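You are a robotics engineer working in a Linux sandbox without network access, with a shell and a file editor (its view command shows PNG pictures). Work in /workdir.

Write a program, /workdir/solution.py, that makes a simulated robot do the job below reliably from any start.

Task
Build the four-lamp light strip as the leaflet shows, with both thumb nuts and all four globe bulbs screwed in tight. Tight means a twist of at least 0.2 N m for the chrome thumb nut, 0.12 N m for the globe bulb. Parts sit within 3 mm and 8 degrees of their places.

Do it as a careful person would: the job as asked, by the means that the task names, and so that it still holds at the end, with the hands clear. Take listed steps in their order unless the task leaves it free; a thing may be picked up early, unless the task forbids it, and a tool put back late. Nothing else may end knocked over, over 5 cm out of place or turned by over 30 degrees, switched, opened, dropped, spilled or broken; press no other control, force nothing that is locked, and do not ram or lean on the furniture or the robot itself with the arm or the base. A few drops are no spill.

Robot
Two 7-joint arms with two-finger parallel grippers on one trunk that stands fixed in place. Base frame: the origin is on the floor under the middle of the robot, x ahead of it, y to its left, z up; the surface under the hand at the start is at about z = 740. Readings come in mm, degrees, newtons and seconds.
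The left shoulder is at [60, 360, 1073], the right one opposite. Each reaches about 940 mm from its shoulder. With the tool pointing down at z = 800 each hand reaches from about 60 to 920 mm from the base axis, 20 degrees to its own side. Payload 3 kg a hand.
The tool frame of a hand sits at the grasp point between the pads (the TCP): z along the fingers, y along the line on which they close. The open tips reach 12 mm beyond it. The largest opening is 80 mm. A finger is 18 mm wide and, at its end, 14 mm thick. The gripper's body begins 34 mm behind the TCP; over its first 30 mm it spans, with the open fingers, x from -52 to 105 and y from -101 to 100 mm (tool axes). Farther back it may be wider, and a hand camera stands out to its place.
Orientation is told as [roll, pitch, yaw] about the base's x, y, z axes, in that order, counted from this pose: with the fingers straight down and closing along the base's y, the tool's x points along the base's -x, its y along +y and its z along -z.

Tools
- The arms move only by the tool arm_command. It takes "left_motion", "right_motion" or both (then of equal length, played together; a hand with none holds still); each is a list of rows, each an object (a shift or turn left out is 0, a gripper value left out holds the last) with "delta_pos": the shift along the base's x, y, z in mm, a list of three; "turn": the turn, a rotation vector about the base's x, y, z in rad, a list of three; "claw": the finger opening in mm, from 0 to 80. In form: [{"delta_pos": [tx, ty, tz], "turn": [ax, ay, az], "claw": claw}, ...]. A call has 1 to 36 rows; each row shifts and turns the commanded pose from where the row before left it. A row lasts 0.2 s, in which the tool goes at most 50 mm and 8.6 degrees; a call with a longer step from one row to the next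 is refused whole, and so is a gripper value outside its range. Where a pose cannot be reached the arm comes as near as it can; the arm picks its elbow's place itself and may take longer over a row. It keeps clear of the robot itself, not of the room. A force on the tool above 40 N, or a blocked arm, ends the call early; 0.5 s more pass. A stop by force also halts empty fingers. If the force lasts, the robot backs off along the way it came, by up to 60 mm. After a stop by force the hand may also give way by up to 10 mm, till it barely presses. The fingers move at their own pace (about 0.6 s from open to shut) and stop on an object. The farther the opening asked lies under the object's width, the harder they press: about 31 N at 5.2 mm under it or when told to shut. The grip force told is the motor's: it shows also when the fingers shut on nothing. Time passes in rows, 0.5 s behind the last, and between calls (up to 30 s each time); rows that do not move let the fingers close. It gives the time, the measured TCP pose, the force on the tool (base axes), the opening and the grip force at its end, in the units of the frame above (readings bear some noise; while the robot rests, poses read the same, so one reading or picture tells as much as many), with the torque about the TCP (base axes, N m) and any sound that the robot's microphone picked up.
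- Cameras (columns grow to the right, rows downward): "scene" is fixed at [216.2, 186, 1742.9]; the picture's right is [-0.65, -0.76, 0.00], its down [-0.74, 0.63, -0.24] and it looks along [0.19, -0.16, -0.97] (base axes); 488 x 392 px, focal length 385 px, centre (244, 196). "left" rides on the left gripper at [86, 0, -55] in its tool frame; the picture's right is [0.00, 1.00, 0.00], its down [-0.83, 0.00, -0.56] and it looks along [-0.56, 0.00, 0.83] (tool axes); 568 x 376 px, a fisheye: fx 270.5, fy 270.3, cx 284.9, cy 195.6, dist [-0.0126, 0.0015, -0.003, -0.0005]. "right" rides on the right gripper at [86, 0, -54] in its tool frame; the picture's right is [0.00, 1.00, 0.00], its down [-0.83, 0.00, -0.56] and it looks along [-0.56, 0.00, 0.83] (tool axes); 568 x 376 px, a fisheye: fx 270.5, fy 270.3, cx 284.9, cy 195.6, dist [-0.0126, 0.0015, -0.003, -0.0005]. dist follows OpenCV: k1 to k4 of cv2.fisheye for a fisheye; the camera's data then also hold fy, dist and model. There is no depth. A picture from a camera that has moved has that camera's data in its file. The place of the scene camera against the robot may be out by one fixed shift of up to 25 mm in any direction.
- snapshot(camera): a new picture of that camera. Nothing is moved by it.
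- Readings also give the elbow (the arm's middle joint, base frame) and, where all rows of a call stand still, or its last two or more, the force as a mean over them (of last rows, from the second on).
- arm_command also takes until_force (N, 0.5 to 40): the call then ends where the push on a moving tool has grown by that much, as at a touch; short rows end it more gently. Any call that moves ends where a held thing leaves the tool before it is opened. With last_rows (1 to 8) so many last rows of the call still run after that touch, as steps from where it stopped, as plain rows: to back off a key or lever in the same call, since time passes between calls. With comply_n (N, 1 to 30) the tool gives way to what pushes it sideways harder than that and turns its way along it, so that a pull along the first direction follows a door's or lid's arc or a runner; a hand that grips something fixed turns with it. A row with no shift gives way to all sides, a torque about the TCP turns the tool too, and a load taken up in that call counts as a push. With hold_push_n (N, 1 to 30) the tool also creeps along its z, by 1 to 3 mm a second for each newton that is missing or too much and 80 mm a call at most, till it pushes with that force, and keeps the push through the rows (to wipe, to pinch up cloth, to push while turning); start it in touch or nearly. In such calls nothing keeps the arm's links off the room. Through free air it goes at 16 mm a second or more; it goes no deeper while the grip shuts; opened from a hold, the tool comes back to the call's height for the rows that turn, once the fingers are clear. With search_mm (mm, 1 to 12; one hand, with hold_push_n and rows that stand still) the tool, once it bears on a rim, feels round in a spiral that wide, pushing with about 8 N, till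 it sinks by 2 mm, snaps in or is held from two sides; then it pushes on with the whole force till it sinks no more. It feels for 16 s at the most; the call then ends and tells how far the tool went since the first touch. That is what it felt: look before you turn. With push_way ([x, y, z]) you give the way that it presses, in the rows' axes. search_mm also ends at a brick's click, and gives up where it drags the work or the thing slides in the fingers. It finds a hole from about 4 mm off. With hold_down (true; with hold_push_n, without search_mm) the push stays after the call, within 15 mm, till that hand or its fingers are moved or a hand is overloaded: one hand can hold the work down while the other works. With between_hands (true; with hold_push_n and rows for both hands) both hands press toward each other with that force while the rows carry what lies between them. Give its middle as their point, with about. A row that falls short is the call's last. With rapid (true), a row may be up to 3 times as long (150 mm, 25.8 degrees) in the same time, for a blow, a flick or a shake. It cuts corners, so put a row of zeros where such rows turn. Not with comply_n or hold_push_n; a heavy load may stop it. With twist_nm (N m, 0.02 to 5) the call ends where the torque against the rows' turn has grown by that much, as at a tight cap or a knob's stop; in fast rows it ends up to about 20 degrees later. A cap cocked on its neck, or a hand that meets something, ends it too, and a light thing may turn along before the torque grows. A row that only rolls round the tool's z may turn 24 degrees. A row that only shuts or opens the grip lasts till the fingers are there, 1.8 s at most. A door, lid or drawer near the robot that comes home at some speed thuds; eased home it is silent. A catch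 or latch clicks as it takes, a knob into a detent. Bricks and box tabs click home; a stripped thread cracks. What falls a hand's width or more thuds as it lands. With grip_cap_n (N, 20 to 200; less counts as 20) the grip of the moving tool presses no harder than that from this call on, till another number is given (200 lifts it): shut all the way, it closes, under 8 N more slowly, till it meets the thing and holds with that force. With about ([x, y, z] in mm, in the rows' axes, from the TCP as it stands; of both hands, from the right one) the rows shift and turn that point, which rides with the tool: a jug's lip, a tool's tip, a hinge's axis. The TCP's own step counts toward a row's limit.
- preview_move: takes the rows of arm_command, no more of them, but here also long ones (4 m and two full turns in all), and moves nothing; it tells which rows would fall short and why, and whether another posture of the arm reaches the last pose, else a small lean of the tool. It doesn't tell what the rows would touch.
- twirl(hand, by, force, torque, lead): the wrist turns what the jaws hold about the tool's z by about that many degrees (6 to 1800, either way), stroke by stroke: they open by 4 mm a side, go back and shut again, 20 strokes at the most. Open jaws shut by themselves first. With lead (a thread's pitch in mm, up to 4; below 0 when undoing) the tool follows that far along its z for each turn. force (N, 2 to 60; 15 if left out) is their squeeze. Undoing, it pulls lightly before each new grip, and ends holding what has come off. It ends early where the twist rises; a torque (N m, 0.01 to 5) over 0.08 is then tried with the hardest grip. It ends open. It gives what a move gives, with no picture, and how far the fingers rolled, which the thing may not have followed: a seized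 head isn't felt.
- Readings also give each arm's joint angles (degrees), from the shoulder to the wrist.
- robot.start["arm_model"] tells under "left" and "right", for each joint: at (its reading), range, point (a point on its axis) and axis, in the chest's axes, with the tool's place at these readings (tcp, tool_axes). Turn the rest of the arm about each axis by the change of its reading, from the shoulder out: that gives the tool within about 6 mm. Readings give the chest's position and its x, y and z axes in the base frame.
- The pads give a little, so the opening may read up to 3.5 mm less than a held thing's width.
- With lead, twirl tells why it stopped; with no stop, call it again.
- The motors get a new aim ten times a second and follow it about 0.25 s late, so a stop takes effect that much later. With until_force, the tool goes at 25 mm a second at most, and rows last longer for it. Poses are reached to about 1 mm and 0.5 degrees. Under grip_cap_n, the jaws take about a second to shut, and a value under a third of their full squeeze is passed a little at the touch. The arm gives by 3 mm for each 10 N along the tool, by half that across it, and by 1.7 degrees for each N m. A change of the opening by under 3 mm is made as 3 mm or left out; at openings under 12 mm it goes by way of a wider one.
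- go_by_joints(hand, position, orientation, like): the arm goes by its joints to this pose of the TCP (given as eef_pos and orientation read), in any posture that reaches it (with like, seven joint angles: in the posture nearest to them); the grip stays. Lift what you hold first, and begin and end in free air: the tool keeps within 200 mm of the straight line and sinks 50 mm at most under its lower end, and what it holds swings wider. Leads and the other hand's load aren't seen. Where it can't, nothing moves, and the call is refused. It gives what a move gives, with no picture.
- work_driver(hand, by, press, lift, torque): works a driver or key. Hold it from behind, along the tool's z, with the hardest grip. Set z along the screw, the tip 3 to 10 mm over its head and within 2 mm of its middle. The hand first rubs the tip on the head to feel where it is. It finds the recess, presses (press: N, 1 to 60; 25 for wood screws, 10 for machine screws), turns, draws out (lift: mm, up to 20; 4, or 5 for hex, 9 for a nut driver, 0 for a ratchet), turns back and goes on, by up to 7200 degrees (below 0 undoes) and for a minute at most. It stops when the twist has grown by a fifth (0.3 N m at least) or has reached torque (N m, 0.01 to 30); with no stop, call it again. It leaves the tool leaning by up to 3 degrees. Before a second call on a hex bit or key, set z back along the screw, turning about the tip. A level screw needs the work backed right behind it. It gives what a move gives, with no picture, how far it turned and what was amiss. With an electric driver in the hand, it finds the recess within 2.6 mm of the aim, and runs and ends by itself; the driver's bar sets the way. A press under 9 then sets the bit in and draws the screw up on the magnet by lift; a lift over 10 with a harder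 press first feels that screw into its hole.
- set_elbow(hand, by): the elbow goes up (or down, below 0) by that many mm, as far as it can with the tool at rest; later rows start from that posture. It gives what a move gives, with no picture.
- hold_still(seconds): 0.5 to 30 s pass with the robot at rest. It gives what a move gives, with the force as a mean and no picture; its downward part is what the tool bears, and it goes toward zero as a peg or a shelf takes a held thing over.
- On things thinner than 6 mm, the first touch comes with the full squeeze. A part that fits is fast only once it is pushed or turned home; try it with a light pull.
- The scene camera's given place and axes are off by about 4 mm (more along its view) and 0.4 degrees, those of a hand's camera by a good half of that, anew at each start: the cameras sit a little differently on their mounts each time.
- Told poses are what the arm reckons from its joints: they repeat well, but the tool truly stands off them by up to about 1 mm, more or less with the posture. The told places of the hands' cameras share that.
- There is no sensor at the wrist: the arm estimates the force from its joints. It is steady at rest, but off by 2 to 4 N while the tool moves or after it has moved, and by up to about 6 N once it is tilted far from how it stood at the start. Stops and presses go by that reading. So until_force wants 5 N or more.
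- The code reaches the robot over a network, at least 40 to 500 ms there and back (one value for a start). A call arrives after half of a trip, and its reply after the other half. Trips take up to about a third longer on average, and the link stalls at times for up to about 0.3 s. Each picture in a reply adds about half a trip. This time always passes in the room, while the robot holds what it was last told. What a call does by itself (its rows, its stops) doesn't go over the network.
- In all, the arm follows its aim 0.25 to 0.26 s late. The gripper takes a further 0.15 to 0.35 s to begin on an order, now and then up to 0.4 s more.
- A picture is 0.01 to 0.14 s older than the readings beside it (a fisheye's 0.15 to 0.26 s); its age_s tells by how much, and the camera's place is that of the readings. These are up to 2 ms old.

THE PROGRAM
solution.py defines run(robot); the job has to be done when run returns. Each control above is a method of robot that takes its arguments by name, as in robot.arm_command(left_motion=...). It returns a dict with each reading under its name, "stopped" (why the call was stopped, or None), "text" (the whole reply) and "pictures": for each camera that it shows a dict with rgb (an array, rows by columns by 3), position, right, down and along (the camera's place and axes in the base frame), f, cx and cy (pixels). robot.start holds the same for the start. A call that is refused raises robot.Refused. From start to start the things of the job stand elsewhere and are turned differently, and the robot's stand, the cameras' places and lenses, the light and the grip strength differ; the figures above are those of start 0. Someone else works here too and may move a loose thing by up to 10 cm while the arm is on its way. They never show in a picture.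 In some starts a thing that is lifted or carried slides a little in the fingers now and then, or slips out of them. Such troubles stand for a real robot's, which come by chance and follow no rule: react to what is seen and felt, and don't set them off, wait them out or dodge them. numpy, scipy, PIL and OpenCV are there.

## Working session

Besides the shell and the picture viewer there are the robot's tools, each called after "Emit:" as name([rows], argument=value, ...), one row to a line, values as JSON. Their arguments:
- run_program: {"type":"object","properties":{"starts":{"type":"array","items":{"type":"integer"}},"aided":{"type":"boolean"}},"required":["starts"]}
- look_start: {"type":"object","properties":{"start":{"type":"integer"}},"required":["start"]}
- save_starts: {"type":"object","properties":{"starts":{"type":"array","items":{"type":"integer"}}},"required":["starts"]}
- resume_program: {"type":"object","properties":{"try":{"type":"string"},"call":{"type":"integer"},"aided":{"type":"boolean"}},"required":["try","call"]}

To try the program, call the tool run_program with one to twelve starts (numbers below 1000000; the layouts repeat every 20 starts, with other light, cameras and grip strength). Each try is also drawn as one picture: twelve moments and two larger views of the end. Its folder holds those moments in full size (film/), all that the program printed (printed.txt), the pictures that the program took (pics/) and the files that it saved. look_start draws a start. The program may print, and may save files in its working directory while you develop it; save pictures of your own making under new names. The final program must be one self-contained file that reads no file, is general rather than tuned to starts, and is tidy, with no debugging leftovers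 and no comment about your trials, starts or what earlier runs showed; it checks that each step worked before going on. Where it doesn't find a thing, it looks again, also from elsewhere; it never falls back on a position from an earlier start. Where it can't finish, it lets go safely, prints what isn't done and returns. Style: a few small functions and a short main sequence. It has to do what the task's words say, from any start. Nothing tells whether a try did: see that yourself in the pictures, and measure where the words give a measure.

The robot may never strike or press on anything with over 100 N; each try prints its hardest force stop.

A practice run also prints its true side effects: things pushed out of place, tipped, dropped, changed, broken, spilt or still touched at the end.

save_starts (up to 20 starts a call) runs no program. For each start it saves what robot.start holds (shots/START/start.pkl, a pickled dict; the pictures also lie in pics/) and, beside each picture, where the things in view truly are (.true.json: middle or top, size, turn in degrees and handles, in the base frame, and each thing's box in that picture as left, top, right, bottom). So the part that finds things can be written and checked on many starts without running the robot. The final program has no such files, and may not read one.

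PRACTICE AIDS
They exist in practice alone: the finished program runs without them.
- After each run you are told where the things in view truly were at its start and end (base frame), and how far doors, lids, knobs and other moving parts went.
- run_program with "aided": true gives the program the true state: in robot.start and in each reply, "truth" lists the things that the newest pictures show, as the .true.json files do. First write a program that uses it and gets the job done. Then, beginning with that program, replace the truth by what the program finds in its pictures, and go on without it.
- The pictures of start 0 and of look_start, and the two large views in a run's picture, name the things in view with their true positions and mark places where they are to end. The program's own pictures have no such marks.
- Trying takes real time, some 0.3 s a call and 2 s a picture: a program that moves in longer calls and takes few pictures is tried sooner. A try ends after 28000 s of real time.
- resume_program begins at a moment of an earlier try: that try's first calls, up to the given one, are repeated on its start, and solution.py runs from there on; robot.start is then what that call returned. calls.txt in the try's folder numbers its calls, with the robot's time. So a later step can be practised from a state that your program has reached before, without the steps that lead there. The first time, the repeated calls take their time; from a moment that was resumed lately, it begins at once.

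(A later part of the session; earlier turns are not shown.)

```bash
cd /workdir; wc -l src/*.py; cat src/a.py src/b.py
```

```text
  221 src/a.py
  225 src/b.py
  176 src/c.py
  383 src/d.py
   56 src/z.py
 1061 total
"""Builds the four-lamp light strip with the left arm and its hand camera.

Every part is a few simple solids whose outlines are matched to the edges in the pictures. That finds the
parts, calibrates the camera, and measures how a part sits in the fingers. Units: mm, degrees, base frame.
"""
from collections import namedtuple
from itertools import product

import cv2
import numpy as np
from scipy.linalg import block_diag
from scipy.spatial.transform import Rotation

UP = np.array([0.0, 0.0, 1.0])
LEVEL = np.eye(3)
DOWN = np.diag([-1.0, 1.0, -1.0])  # the tool's axes at no roll, pitch or yaw
TABLE_Z = 740.0
BOARD_THICKNESS = 12.0
POCKETS = (-52.5, 52.5, -157.5, 157.5)  # along the strip, from its middle
STUDS = (-105.0, 105.0)


class Failure(Exception):
    """A step that can't be finished."""


# ---------------------------------------------------------------- shapes

Solid = namedtuple("Solid", "centre half round")  # round: how many of its axes are round
ANGLES = np.linspace(0, 2 * np.pi, 49)
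CIRCLE = np.c_[np.cos(ANGLES), np.sin(ANGLES), 0 * ANGLES]
SQUARE = np.array([[1, 1, 0], [-1, 1, 0], [-1, -1, 0], [1, -1, 0], [1, 1, 0.0]])


def box(half_x, half_y, low, high, x=0.0, y=0.0):
    return Solid(np.array([x, y, (low + high) / 2]), np.array([half_x, half_y, (high - low) / 2]), 0)


def tube(radius, low, high, x=0.0):
    return box(radius, radius, low, high, x)._replace(round=2)


def ball(radius, low, high):
    return box(radius, radius, low, high)._replace(round=3)


def ring(radius, z, x=0.0):
    return CIRCLE * radius + [x, 0, z]


def turned(yaw, pitch=0.0, roll=0.0):
    return Rotation.from_euler("xyz", [roll, pitch, yaw], degrees=True).as_matrix()


def wrap(angle, period=360.0):
    return (angle + period / 2) % period - period / 2


def skin(solid, spacing=5.0):
    """Points all over the surface of a solid."""
    grid = np.array(list(product(*[np.linspace(-1, 1, 2 + int(2 * h / spacing)) for h in solid.half])))
    grid = grid[np.abs(grid).max(1) == 1]
    part = grid[:, :solid.round]
    part *= (np.abs(part).max(1, initial=0) / (np.linalg.norm(part, axis=1) + 1e-9))[:, None]
    return grid * solid.half + solid.centre


def gap(solid, points):
    """How far points are from a solid (below zero inside it)."""
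    k, offset = solid.round, np.abs(points - solid.centre)
    out = offset[:, k:] - solid.half[k:]
    if k:
        out = np.c_[out, (np.linalg.norm(offset[:, :k] / solid.half[:k], axis=1) - 1) * solid.half[:k].min()]
    return np.linalg.norm(np.maximum(out, 0), axis=1) + np.minimum(out.max(1), 0)


def hides(solid, points, eye, grown):
    """Which points a solid hides from the eye."""
    k, half = solid.round, solid.half + grown
    start, way = (points - solid.centre) / half, (eye - points) / half + 1e-12
    a, b = (-1 - start[:, k:]) / way[:, k:], (1 - start[:, k:]) / way[:, k:]
    enter, leave = np.minimum(a, b).max(1, initial=0), np.maximum(a, b).min(1, initial=1)
    if k:
        start, way = start[:, :k], way[:, :k]
        a, b = (way * way).sum(1), (start * way).sum(1)
        root = np.sqrt(np.maximum(b * b - a * ((start * start).sum(1) - 1), 0))
        enter, leave = np.maximum(enter, (-b - root) / a), np.minimum(leave, (root - b) / a)
    return enter < leave


def contours(solid, eye):
    """The lines that a solid can show to the eye."""
    eye = (eye - solid.centre) / solid.half
    if solid.round == 3:
        far = max(np.linalg.norm(eye), 1.01)
        facing = turned(*np.degrees([np.arctan2(eye[1], eye[0]), np.arccos(eye[2] / far)]))
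        lines = [ring(np.sqrt(1 - far ** -2), 1 / far) @ facing.T]
    else:
        rim, corners = SQUARE, SQUARE[:4]
        if solid.round:
            graze = np.arctan2(eye[1], eye[0]) + np.array([1, -1]) * np.arccos(1 / max(np.hypot(*eye[:2]), 1))
            rim, corners = CIRCLE, np.c_[np.cos(graze), np.sin(graze), 0 * graze]
        lines = [rim + UP, rim - UP] + [np.array([c - UP, c + UP]) for c in corners]
    return [line * solid.half + solid.centre for line in lines]


def beads(lines, spacing):
    """Evenly spaced points along lines, and the lines' directions there."""
    starts, ways = np.vstack([line[:-1] for line in lines]), np.vstack([np.diff(line, axis=0) for line in lines])
    lengths = np.linalg.norm(ways, axis=1)
    ends = np.cumsum(lengths)
    along = np.arange(spacing / 2, ends[-1], spacing)
    i = np.searchsorted(ends, along)
    ways = ways[i] / lengths[i, None]
    return starts[i] + ways * (along - ends[i] + lengths[i])[:, None], ways


class Kind:
    """A shape standing on its foot, and how it is gripped.

    period: the turn after which it looks the same (0 if round); grip: height of the grasp point; width: size
    between the pads; lean: how far from upright it may be let go and still come to stand; steepest: the
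    greatest tilt in which it is looked for (90 if both its ends are alike).
    """

    def __init__(self, name, solids, marks=(), tint="pale", period=0, grip=0, width=0, lean=0, steepest=180):
        self.name, self.solids, self.marks, self.tint = name, solids, list(marks), tint
        self.period, self.grip, self.width, self.lean, self.steepest = period, grip, width, lean, steepest
        self.skin = np.vstack([skin(solid) for solid in solids])
        self.height = self.skin[:, 2].max()
        self.radius = np.hypot(*self.skin[:, :2].T).max()
        self.core = 0.8 * self.skin[::len(self.skin) // 12] + 0.2 * self.skin.mean(0)


HOLDER = Kind("lampholder", [box(12.85, 12.85, 0, 9.3), tube(11.27, 9.3, 45.2)], [ring(7.57, 45.1)],
              period=90, grip=36, width=23, lean=22)
SPACER = Kind("spacer", [tube(7.9, 0, 19.85)], [ring(3.4, 19.85), ring(3.4, 0)], "dark",
              grip=18, width=16, lean=29, steepest=90)
NUT = Kind("thumb nut", [tube(12, 0, 13.2), ball(10.3, 7, 18.5)], [ring(3.4, 0)], grip=15, width=25, lean=35)
SLEEVE = Kind("sleeve", [tube(17, 0, 23.3)], [ring(12.33, 23.3), ring(12.33, 0)], "brass",
              grip=20, width=34, lean=35, steepest=90)
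BULB = Kind("bulb", [ball(25.1, 24.8, 75), tube(6.6, 2, 26)], grip=50, width=50, steepest=90)
COVER = Kind("cover", [box(210, 29.1, 0, 20.9)],
             [ring(12.5, 20.9, x) for x in POCKETS] + [ring(3.7, 20.9, x) for x in STUDS],
             period=180, grip=16, width=58, steepest=0)
WALLS = [wall for x in POCKETS for side in (15.1, -15.1)
         for wall in (box(1.3, 16.4, 3.4, 11, x + side), box(16.4, 1.3, 3.4, 11, x, side))]
PAN = Kind("back pan", [box(205, 24.8, 0, 3.4), *WALLS] + [tube(2.85, 3.4, 39.8, x) for x in STUDS], period=180)
BARREL = Kind("lampholder's barrel", HOLDER.solids[1:])
SOCKET = Kind("lampholder's socket", [tube(11.27, 44.9, 45.2)], HOLDER.marks)
BOARD = Kind("board", [box(280, 155, -1, 0, y=30)])  # its top, from the pan that is fixed to it
RACK = Kind("bulb rack", [box(23, 68, 0, 19)])
PEG = Kind("peg", [tube(2.5, 0, 14)])
KIT = {PAN: 1, COVER: 1, BULB: 4, SLEEVE: 4, HOLDER: 4, SPACER: 2, NUT: 2}

# The leaflet's steps. foot: the part's final height over the board; entry: the height that it must clear;
# guide: what shows where its seat is; thread: how deep it is screwed in, the pitch, and the twist in N m.
Thread = namedtuple("Thread", "depth lead torque")
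Step = namedtuple("Step", "kind places foot entry guide thread")
STEPS = [Step(HOLDER, POCKETS, 4, 11, PAN, None),
         Step(SPACER, STUDS, 4, 40, PAN, None),
         Step(COVER, (0.0,), 6, 50, PAN, None),
         Step(NUT, STUDS, 27, 40, PAN, Thread(6, 1.0, 0.22)),
         Step(SLEEVE, POCKETS, 27, 50, BARREL, None),
         Step(BULB, POCKETS, 31, 50, SOCKET, Thread(8, 2.8, 0.22))]


def hand_solids(opening):
    """The gripper in its tool frame: body and fingers, then the camera's stalk, the box behind and the wrist."""
    y = opening / 2
    fingers = [solid for side in (1, -1) for solid in (
        box(9, 8, -9, 12, 0, side * (y + 7.5)), box(10, 11, -21, -9, 0, side * (y + 15)),
        box(11, 13, -34, -21, 0, side * (y + 21)))]
    return [box(23, 101, -150, -34), *fingers,
            box(53, 21, -100, -34, 53), box(26, 45, -150, -52, -26), tube(55, -260, -150)]


class Thing:
    """A shape at a place: pos is the middle of its foot, the columns of axes are its own axes."""

    def __init__(self, kind, pos, axes=LEVEL):
        self.kind, self.pos, self.axes = kind, np.array(pos, float), axes

    def world(self, points):
        return np.asarray(points) @ self.axes.T + self.pos

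    def local(self, points):
        return (points - self.pos) @ self.axes

    def carrying(self, other):
        """Where another thing is, if its place is told in this one's frame."""
        return Thing(other.kind, self.world(other.pos), self.axes @ other.axes)

    def seeing(self, other):
        """Another thing's place in this one's frame."""
        return Thing(other.kind, self.local(other.pos), self.axes.T @ other.axes)

    def shift(self, twist):
        self.pos, self.axes = self.pos + twist[:3], Rotation.from_rotvec(twist[3:]).as_matrix() @ self.axes

    @property
    def yaw(self):
        return np.degrees(np.arctan2(self.axes[1, 0], self.axes[0, 0]))

    @property
    def tilt(self):
        return np.degrees(np.arccos(np.clip(self.axes[2, 2], -1, 1)))

    @property
    def fallen(self):
        return bool(self.tilt > 10)

    @property
    def middle(self):
        return self.world(self.kind.height / 2 * UP)

    @property
    def grasp_point(self):
        return self.world(self.kind.grip * UP)


# ---------------------------------------------------------------- seeing

class View:
    """One picture of the hand camera. mount is the camera's true place against its told one."""

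    def __init__(self, picture, tool, opening, mount):
        self.picture, self.tool, self.opening, self.mount = picture, tool, opening, mount
        axes = np.array([picture["right"], picture["down"], picture["along"]]).T
        self.told = Thing(None, picture["position"], Rotation.from_matrix(axes).as_matrix())
        self.rgb = cv2.GaussianBlur(picture["rgb"].astype(np.float32), (0, 0), 0.7)
        slope = cv2.Sobel(self.rgb, -1, 1, 0, scale=1 / 8) + 1j * cv2.Sobel(self.rgb, -1, 0, 1, scale=1 / 8)
        doubled = (slope * slope).sum(2)
        self.edges = (doubled / (np.abs(doubled) + 15 ** 2)).astype(np.complex64)
        red, blue = self.rgb[..., 0] + 8, self.rgb[..., 2] + 8
        warm = (red - blue) / (red + blue)
        self.tints = {"pale": np.clip((0.21 - warm) / 0.1, 0, 1), "brass": np.clip((warm - 0.26) / 0.08, 0, 1),
                      "dark": np.clip((150 - self.rgb.max(2)) / 50, 0, 1)}

    @property
    def eye(self):
        return self.told.world(self.mount.pos)

    def project(self, points):
        lens = self.picture
        seen = (points - self.eye) @ (self.told.axes @ self.mount.axes)
        aside = np.hypot(seen[..., 0], seen[..., 1]) + 1e-9
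        angle = np.arctan2(aside, seen[..., 2])
        scale = angle * np.polyval([*lens["dist"][::-1], 1], np.minimum(angle * angle, 2)) / aside
        return seen[..., :2] * scale[..., None] * [lens["f"], lens["fy"]] + [lens["cx"], lens["cy"]]

    def sample(self, image, points):
        pixels = np.rint(self.project(points)).astype(int)
        return image[pixels[..., 1].clip(0, image.shape[0] - 1), pixels[..., 0].clip(0, image.shape[1] - 1)]

    def outline(self, thing, others=(), spacing=2.0):
        """The visible points on a thing's edges: places, pixels, normals, and their share of all that face us."""
        kind, eye, lens = thing.kind, thing.local(self.eye), self.picture
        points, ways = beads([line for solid in kind.solids for line in contours(solid, eye)] + kind.marks, spacing)
        facing = ~np.any([hides(solid, points, eye, -0.15) for solid in kind.solids], 0)
        points, ways = thing.world(points[facing]), ways[facing] @ thing.axes.T
        pixels = self.project(points)
        seen = (pixels > 5).all(1) & (pixels < np.array(self.rgb.shape[1::-1]) - 6).all(1)
        seen &= np.hypot(*(pixels - [lens["cx"], lens["cy"]]).T) < 1.02 * lens["f"]
        screens = [(other, other.kind.solids) for other in others if other is not thing]
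        for screen, solids in screens + [(self.tool, hand_solids(self.opening)[:-3])]:
            local, eye = screen.local(points), screen.local(self.eye)
            for solid in solids:
                seen &= ~hides(solid, local, eye, 0.3)
        points, pixels = points[seen], pixels[seen]
        normals = (self.project(points + 0.1 * ways[seen]) - pixels) @ [1j, -1]
        return points, pixels, normals / (np.abs(normals) + 1e-12), seen.sum() / max(len(seen), 1)

    def nearest_edges(self, pixels, normals, reach):
        """How far along each normal the picture has an edge, and how sure that is."""
        steps = np.arange(-3 * reach - 1, 3 * reach + 1.1, 0.5)
        probes = (pixels @ [1, 1j])[:, None] + normals[:, None] * steps
        colours = cv2.remap(self.rgb, np.float32(probes.real), np.float32(probes.imag), cv2.INTER_CUBIC,
                            borderMode=cv2.BORDER_REPLICATE)
        change = np.linalg.norm(colours[:, 2:] - colours[:, :-2], axis=2)
        before, here, after = change[:, :-2], change[:, 1:-1], change[:, 2:]
        peak = (here > before) & (here >= after)
        offsets = steps[2:-2] + peak * 0.25 * (before - after) / np.minimum(before - 2 * here + after, -1e-6)
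        trust = peak * here ** 2 / (here ** 2 + 15 ** 2) * np.exp(-0.5 * (offsets / reach) ** 2)
        best = np.arange(len(pixels)), trust.argmax(1)
        return offsets[best], trust[best]

    def equations(self, thing, others, reach):
        """Normal equations for the small shift and turn of a thing that would lay its outline on the edges."""
        points, pixels, normals, _ = self.outline(thing, others)
        if not len(points):
            return np.zeros((6, 6)), np.zeros(6)
        offsets, trust = self.nearest_edges(pixels, normals, reach)
        rates = (((self.project(points[:, None] + 0.01 * LEVEL) - pixels[:, None]) @ [100, 100j])
                 * normals.conj()[:, None]).real
        rates = np.c_[rates, np.cross(points - thing.pos, rates)]
        weighted = 0.1 * trust * rates.T  # neighbouring points share their errors
        return weighted @ rates, weighted @ offsets

    def scan(self, kind, axes, spots, edges, others=()):
        """How well the picture matches a kind of thing at each of many spots."""
        tint = self.sample(self.tints[kind.tint], spots[:, None] + kind.core @ axes.T).mean(1)
        hopeful = np.flatnonzero(tint > 0.3)
        tiles = np.rint((spots[hopeful] - spots.mean(0)) / (50 + kind.radius)) @ [1, 1e2, 1e4]
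        scores = np.zeros(len(spots))
        for tile in np.unique(tiles):
            some = hopeful[tiles == tile]
            model = Thing(kind, spots[some].mean(0), axes)
            points, _, normals, share = self.outline(model, others, 2 + kind.radius / 12)
            if share > 0.1:
                found = self.sample(edges, points + (spots[some] - model.pos)[:, None])
                scores[some] = (found * normals.conj() ** 2).real.mean(1) * min(1, share / 0.5)
        return scores * np.minimum(1, tint / 0.5)

    def softened(self, blur, known=()):
        """The edges, blurred by so many pixels, without those that known things explain."""
        explained = np.zeros(self.edges.shape, np.uint8)
        for thing in known:
            columns, rows = np.rint(self.outline(thing, known, 0.7)[1]).astype(int).T
            explained[rows, columns] = 1
        edges = self.edges * (1 - cv2.dilate(explained, np.ones((5, 5))))
        return cv2.GaussianBlur(edges.real, (0, 0), blur) + 1j * cv2.GaussianBlur(edges.imag, (0, 0), blur)


def evidence(views, thing, others):
    """How well a thing's outline lies on edges (0 to 1), and the share of it that is in sight."""
    matches, shares = [[0.0]], []
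    for view in views:
        points, _, normals, share = view.outline(thing, others)
        matches.append((view.sample(view.edges, points) * normals.conj() ** 2).real)
        shares.append(share)
    return np.concatenate(matches).mean(), max(shares)


def likeness(view, thing, others):
    """Like the evidence, but the edges have to run both ways, and a thing that is mostly out of sight counts less."""
    points, _, normals, share = view.outline(thing, others)
    match = (view.sample(view.edges, points) * normals.conj() ** 2).real
    weights = (normals[:, None] * np.exp(1j * ANGLES[:24:3])).real ** 4
    return np.sqrt(np.maximum(match @ weights / (weights.sum(0) + 1e-9), 0)).mean() ** 2 * min(1, 2 * share)


def refine(views, thing, others, play, frame=LEVEL, reaches=(2.5, 2, 1.5, 1, 1)):
    """Lays a thing's outline on the edges. play: how far it may shift (mm) and turn (degrees) in frame's axes."""
    frame = block_diag(frame, frame)
    stiffness = frame @ np.diag((np.r_[play[:3], np.radians(play[3:])] + 1e-6) ** -2.0) @ frame.T
    moved = np.zeros(6)
    for reach in reaches:
        terms = [view.equations(thing, others, reach) for view in views]
        step = np.linalg.solve(stiffness + sum(t[0] for t in terms), sum(t[1] for t in terms) - stiffness @ moved)
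        thing.shift(step)
        moved += step


def lattice(middle, spans, spacing):
    ticks = [spacing * np.arange(-int(span / spacing), int(span / spacing) + 1) for span in spans]
    return np.stack(np.meshgrid(*ticks), -1).reshape(-1, 3) + middle


def snap(view, thing, others, spans, turns=(0,)):
    """Moves a thing to its best match within spans (mm) and turns (degrees about the upright)."""
    spots, edges = lattice(thing.pos, spans, 1.0), view.softened(1.2)
    others = [other for other in others if other is not thing]
    scores = np.array([view.scan(thing.kind, turned(turn) @ thing.axes, spots, edges, others) for turn in turns])
    if scores.max() > 0.1:
        turn, spot = np.unravel_index(scores.argmax(), scores.shape)
        thing.pos, thing.axes = spots[spot], turned(turns[turn]) @ thing.axes


def postures(kind, tilts=(), spacing=20):
    """The axes that a kind of thing may have: upright, and tilted every way."""
    yaws = np.arange(0, kind.period, min(15, 600 / kind.radius)) if kind.period else [0]
    return [turned(yaw) for yaw in yaws] + [turned(yaw, tilt) for tilt in tilts if tilt <= kind.steepest
                                            for yaw in range(0, 360, spacing)]


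def search(views, kind, known, spots, all_axes, count, tipping=0, blur=1.5):
    """The best matches for a kind of thing with its middle near one of the spots, as (score, thing), best first."""
    edges = [view.softened(blur + kind.radius / 150, known) for view in views]
    guesses = []
    for axes in all_axes:
        places = spots - kind.height / 2 * axes[:, 2]
        scores = np.mean([view.scan(kind, axes, places, e) for view, e in zip(views, edges)], 0)
        for _ in range(count + 2):
            best = scores.argmax()
            guesses.append((scores[best], Thing(kind, places[best], axes)))
            scores[np.hypot(*(places - places[best])[:, :2].T) < 14] = -1
    guesses = sorted(guesses, key=lambda guess: -guess[0])[:4 * count + 6]
    matches = []
    for _, thing in guesses:
        refine(views, thing, known, [5, 5, 5, tipping, tipping, 15], reaches=(3, 2, 2, 1.5, 1.5, 1, 1, 1))
        matches.append((np.mean([likeness(view, thing, known) for view in views]), thing))
    distinct = []
    for score, thing in sorted(matches, key=lambda match: -match[0]):
        if all(np.linalg.norm(thing.middle - other.middle) > 15 for _, other in distinct):
            distinct.append((score, thing))
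    return distinct[:count]


def search_anyhow(views, kind, known, middle, spans):
    """The best match for a thing in any posture: first roughly where it is, then closely how it lies."""
    spots = lattice(middle, spans, 4 + kind.radius / 80)
    rough = search(views, kind, known, spots, postures(kind, [90], 30), 3, tipping=10, blur=2.5)
    spots = np.vstack([lattice(thing.middle, [9, 9, 9], 3) for _, thing in rough])
    close = search(views, kind, known, spots, postures(kind, range(18, 181, 18)), 2, tipping=15)
    return max(rough + close, key=lambda match: match[0] + 0.03 * (not match[1].fallen))


def calibrate(views, things, mount, reaches):
    """Adjusts the camera's mount, the board's height and the places of the things on it to all the views."""
    size = 7 + 3 * len(things)
    for reach in reaches:
        normal, pull = 0.001 * np.eye(size), np.zeros(size)
        for view, (i, thing) in product(views, enumerate(things)):
            twist = np.zeros((6, size))  # how each unknown moves the thing as the camera sees it
            twist[:, :6] = -block_diag(view.told.axes, view.told.axes)
            twist[:3, 3:6] = np.cross(thing.pos - view.eye, view.told.axes.T).T
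            twist[2, 6] = twist[0, 7 + 3 * i] = twist[1, 8 + 3 * i] = 1
            twist[5, 9 + 3 * i] = thing.kind.period > 0
            weights, pulls = view.equations(thing, things, reach)
            normal += twist.T @ weights @ twist
            pull += twist.T @ pulls
        step = np.linalg.solve(normal, pull)
        mount.shift(step[:6])
        for thing, (x, y, turn) in zip(things, step[7:].reshape(-1, 3)):
            thing.shift(np.array([x, y, step[6], 0, 0, turn]))


def follow(view, things, others):
    """Shifts and turns things as one, by a little, to where a picture shows them."""
    stiffness, moved = np.diag([1, 1, np.radians(0.3) ** -2]) / 4, np.zeros(3)
    twists = np.zeros((len(things), 6, 3))
    twists[:, 0, 0] = twists[:, 1, 1] = twists[:, 5, 2] = 1
    twists[:, :3, 2] = np.cross(UP, [thing.pos - things[0].pos for thing in things])
    for reach in (4, 3, 2, 1.5, 1, 1):
        normal, pull = stiffness.copy(), -stiffness @ moved
        for thing, twist in zip(things, twists):
            weights, pulls = view.equations(thing, others, reach)
            normal += twist.T @ weights @ twist
            pull += twist.T @ pulls
        step = np.linalg.solve(normal, pull)
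        moved += step
        for thing, twist in zip(things, twists):
            thing.shift(twist @ step)
```

```bash
cd /workdir; cat src/c.py
```

```text
# ---------------------------------------------------------------- the arm

class Slipped(Exception):
    """The held part has left the fingers."""


class Hand:
    """One hand. pos and angles (yaw, pitch, roll) are its commanded pose; the yaw is counted without wrapping."""

    def __init__(self, robot, side):
        self.robot, self.side, self.state = robot, side, robot.start
        self.pos, self.angles = self.read("eef_pos"), self.read("orientation")[::-1]

    def read(self, name):
        return np.array(self.state[f"{self.side}_{name}"], float)

    @property
    def tool(self):
        return Thing(None, self.read("eef_pos"), turned(*self.read("orientation")[::-1]) @ DOWN)

    def send(self, rows, **guard):
        self.state = self.robot.arm_command(**{f"{self.side}_motion": rows}, **guard)
        return not self.state["stopped"] and "out of reach" not in self.state["text"]

    def rows(self, pos, angles, pace, turn=7):
        count = int(max(1, np.ceil(np.linalg.norm(pos - self.pos) / pace),
                        np.ceil(np.linalg.norm(angles - self.angles) / turn)))
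        axes = [turned(*a) for a in np.linspace(self.angles, angles, count + 1)]
        return [{"delta_pos": ((pos - self.pos) / count).tolist(),
                 "turn": Rotation.from_matrix(after @ before.T).as_rotvec().tolist()}
                for before, after in zip(axes, axes[1:])]

    def move(self, pos, angles=None, pace=30, claw=None, rest=0, **guard):
        """Goes straight to a pose at pace mm a row. Tells whether it got there without being stopped."""
        pos, angles = np.array(pos, float), self.angles if angles is None else np.array(angles, float)
        rows = self.rows(pos, angles, pace) + [{}] * rest
        if claw is not None:
            rows[0]["claw"] = float(claw)
        wrist = self.read("joint angles")[6]
        if all(self.send(rows[i:i + 36], **guard) for i in range(0, len(rows), 36)):
            self.pos, self.angles = pos, angles
            return True
        if guard:
            self.pos[2] = self.read("eef_pos")[2]  # guarded moves go straight down
        else:
            self.angles = self.angles + [self.read("joint angles")[6] - wrist, 0, 0]
            self.trust_readings(1)
        return False

    def trust_readings(self, share):
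        """Draws the commanded pose that we reckon with toward the measured one."""
        self.pos = self.pos + share * (self.read("eef_pos") - self.pos)
        self.angles = self.angles + share * wrap(self.read("orientation")[::-1] - self.angles)

    def grip(self, opening):
        self.send([{"claw": float(opening)}])

    def turn_exactly(self, yaw):
        """Sets the yaw finely. The wrist leaves out small steps, so it goes there by a detour."""
        for _ in range(4):
            miss = wrap(yaw - self.read("orientation")[2])
            if abs(miss) < 0.12:
                break
            angles = self.angles + [miss, 0, 0]
            self.move(self.pos, angles + [2, 0, 0])
            self.move(self.pos, angles, rest=1)

    def wobble_down(self, depth):
        """Sinks slowly while swaying to all sides, so that rims that meet slip past each other."""
        beats = np.arange(2 * int(depth) + 1)
        sway = 1.2 * np.sin(beats * np.pi / 2) * np.exp(1j * beats * np.pi / 5)
        steps = np.diff(np.c_[sway.real, sway.imag, -beats / 2], axis=0)
        if self.send([{"delta_pos": step.tolist()} for step in steps], until_force=14):
            self.pos = self.pos + steps.sum(0)
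        else:
            self.pos = self.read("eef_pos")

    def twirl(self, thread):
        """Screws on for a while. Tells how far the fingers rolled, and whether the twist was reached."""
        wrist = self.read("joint angles")[6]
        self.state = self.robot.twirl(hand=self.side, by=1800, force=15, torque=thread.torque, lead=thread.lead)
        self.angles = self.angles + [self.read("joint angles")[6] - wrist, 0, 0]
        self.trust_readings(1)
        return self.state["fingers rolled"], "torque asked for" in self.state["text"]

    def reaches(self, pos, angles):
        """Whether the arm gets from here to a pose, with some turn of the wrist to spare."""
        rows = self.rows(pos, angles + [8 * np.sign(angles[0] + 100), 0, 0], 100, 30)
        return "every row is in reach" in self.robot.preview_move(**{f"{self.side}_motion": rows})["text"]


class Bench:
    """The working hand and all that is known of the things. grasp is the held part's place in the tool's frame."""

    def __init__(self, robot):
        self.robot, self.hand = robot, Hand(robot, "left")
        self.mount = Thing(None, np.zeros(3))
        self.things, self.fixtures, self.loose, self.overviews = [], [], [], []
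        self.pan = self.board = self.held = self.grasp = self.width = self.origin = None
        self.spare_spot = np.full(3, np.inf)
        self.board_z = TABLE_Z + BOARD_THICKNESS

    def others(self, thing):
        return [other for other in self.things if other is not thing]

    def hold(self, part):
        """Notes a part as gripped, and where it came from."""
        self.held, self.grasp = part, self.hand.tool.seeing(part)
        self.grasp.pos[1] -= self.grasp.middle[1]  # the jaws have centred it
        self.width = self.hand.read("opening")
        self.origin = np.r_[part.middle[:2], part.world(part.kind.skin)[:, 2].min()], self.hand.angles

    def move(self, *pose, **how):
        """Moves the hand, and the held part with it."""
        arrived = self.hand.move(*pose, **how)
        if self.held:
            carried = self.hand.tool.carrying(self.grasp)
            self.held.pos, self.held.axes = carried.pos, carried.axes
            if self.hand.read("opening") < self.width - 6 or "left the tool" in self.hand.state["text"]:
                self.held = None
                raise Slipped
        if not arrived and "until_force" not in how:
            raise Failure("the arm was stopped on its way")
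        return arrived

    def lower(self, z):
        """Goes down to a height, but no farther than to a touch."""
        return self.move([*self.hand.pos[:2], z], pace=3, until_force=7)

    def look(self):
        """A picture; the hand has to be at rest."""
        picture = self.robot.snapshot(camera="left")["pictures"]["left"]
        return View(picture, self.hand.tool, float(self.hand.read("opening")), self.mount)

    def look_closely(self):
        """A picture, with everything that rests on the board brought in line with it."""
        view = self.look()
        follow(view, self.others(self.held), self.things)
        return view

    def clearance(self, pos, angles, opening, part, with_held=False):
        """The room between the hand at a pose and everything but a part."""
        tool, things = Thing(None, pos, turned(*angles) @ DOWN), self.others(part) + self.fixtures
        things += [self.board] if pos[2] < self.board_z + 12 else []
        points = np.vstack([np.empty((0, 3))] + [thing.world(thing.kind.skin) for thing in things])
        points = points[np.linalg.norm(points - pos, axis=1) < 280]
        gaps = [gap(solid, tool.local(points)) for solid in hand_solids(opening)]
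        if with_held and self.held:
            local = tool.carrying(self.grasp).local(points)
            gaps += [gap(solid, local) - 4 for solid in self.held.kind.solids]
        return np.concatenate(gaps).min(initial=100)

    def travel(self, pos, angles, claw=None):
        """Goes up, across and down to a pose, no higher than the things on the way call for, and comes to rest."""
        hand, pos = self.hand, np.array(pos, float)
        opening = max(claw or 0, hand.read("opening"))
        count = 2 + int(np.linalg.norm(pos - hand.pos) / 15 + np.linalg.norm(angles - hand.angles) / 10)
        path = list(zip(np.linspace(hand.pos, pos, count), np.linspace(hand.angles, angles, count)))
        z = max(hand.pos[2], pos[2])
        while any(self.clearance([*p[:2], z], a, opening, self.held, True) < 11 for p, a in path):
            z += 4
        if z > hand.pos[2] + 1:
            self.move([*hand.pos[:2], z], pace=10 if self.held else 30)
        pace = 20 if self.held else 40
        if z > pos[2] + 1:
            self.move([*pos[:2], z], angles, pace, claw)
            self.move(pos, pace=pace / 2, rest=3)
        else:
            self.move(pos, angles, pace, claw, rest=3)
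        hand.trust_readings(1 if np.linalg.norm(hand.read("eef_pos") - hand.pos) > 1.2 else 0.4)

    def look_from(self, pos, yaw=0, pitch=0, claw=80):
        self.travel(pos, np.array([yaw, pitch, 0.0]), claw)
        return self.look()
```

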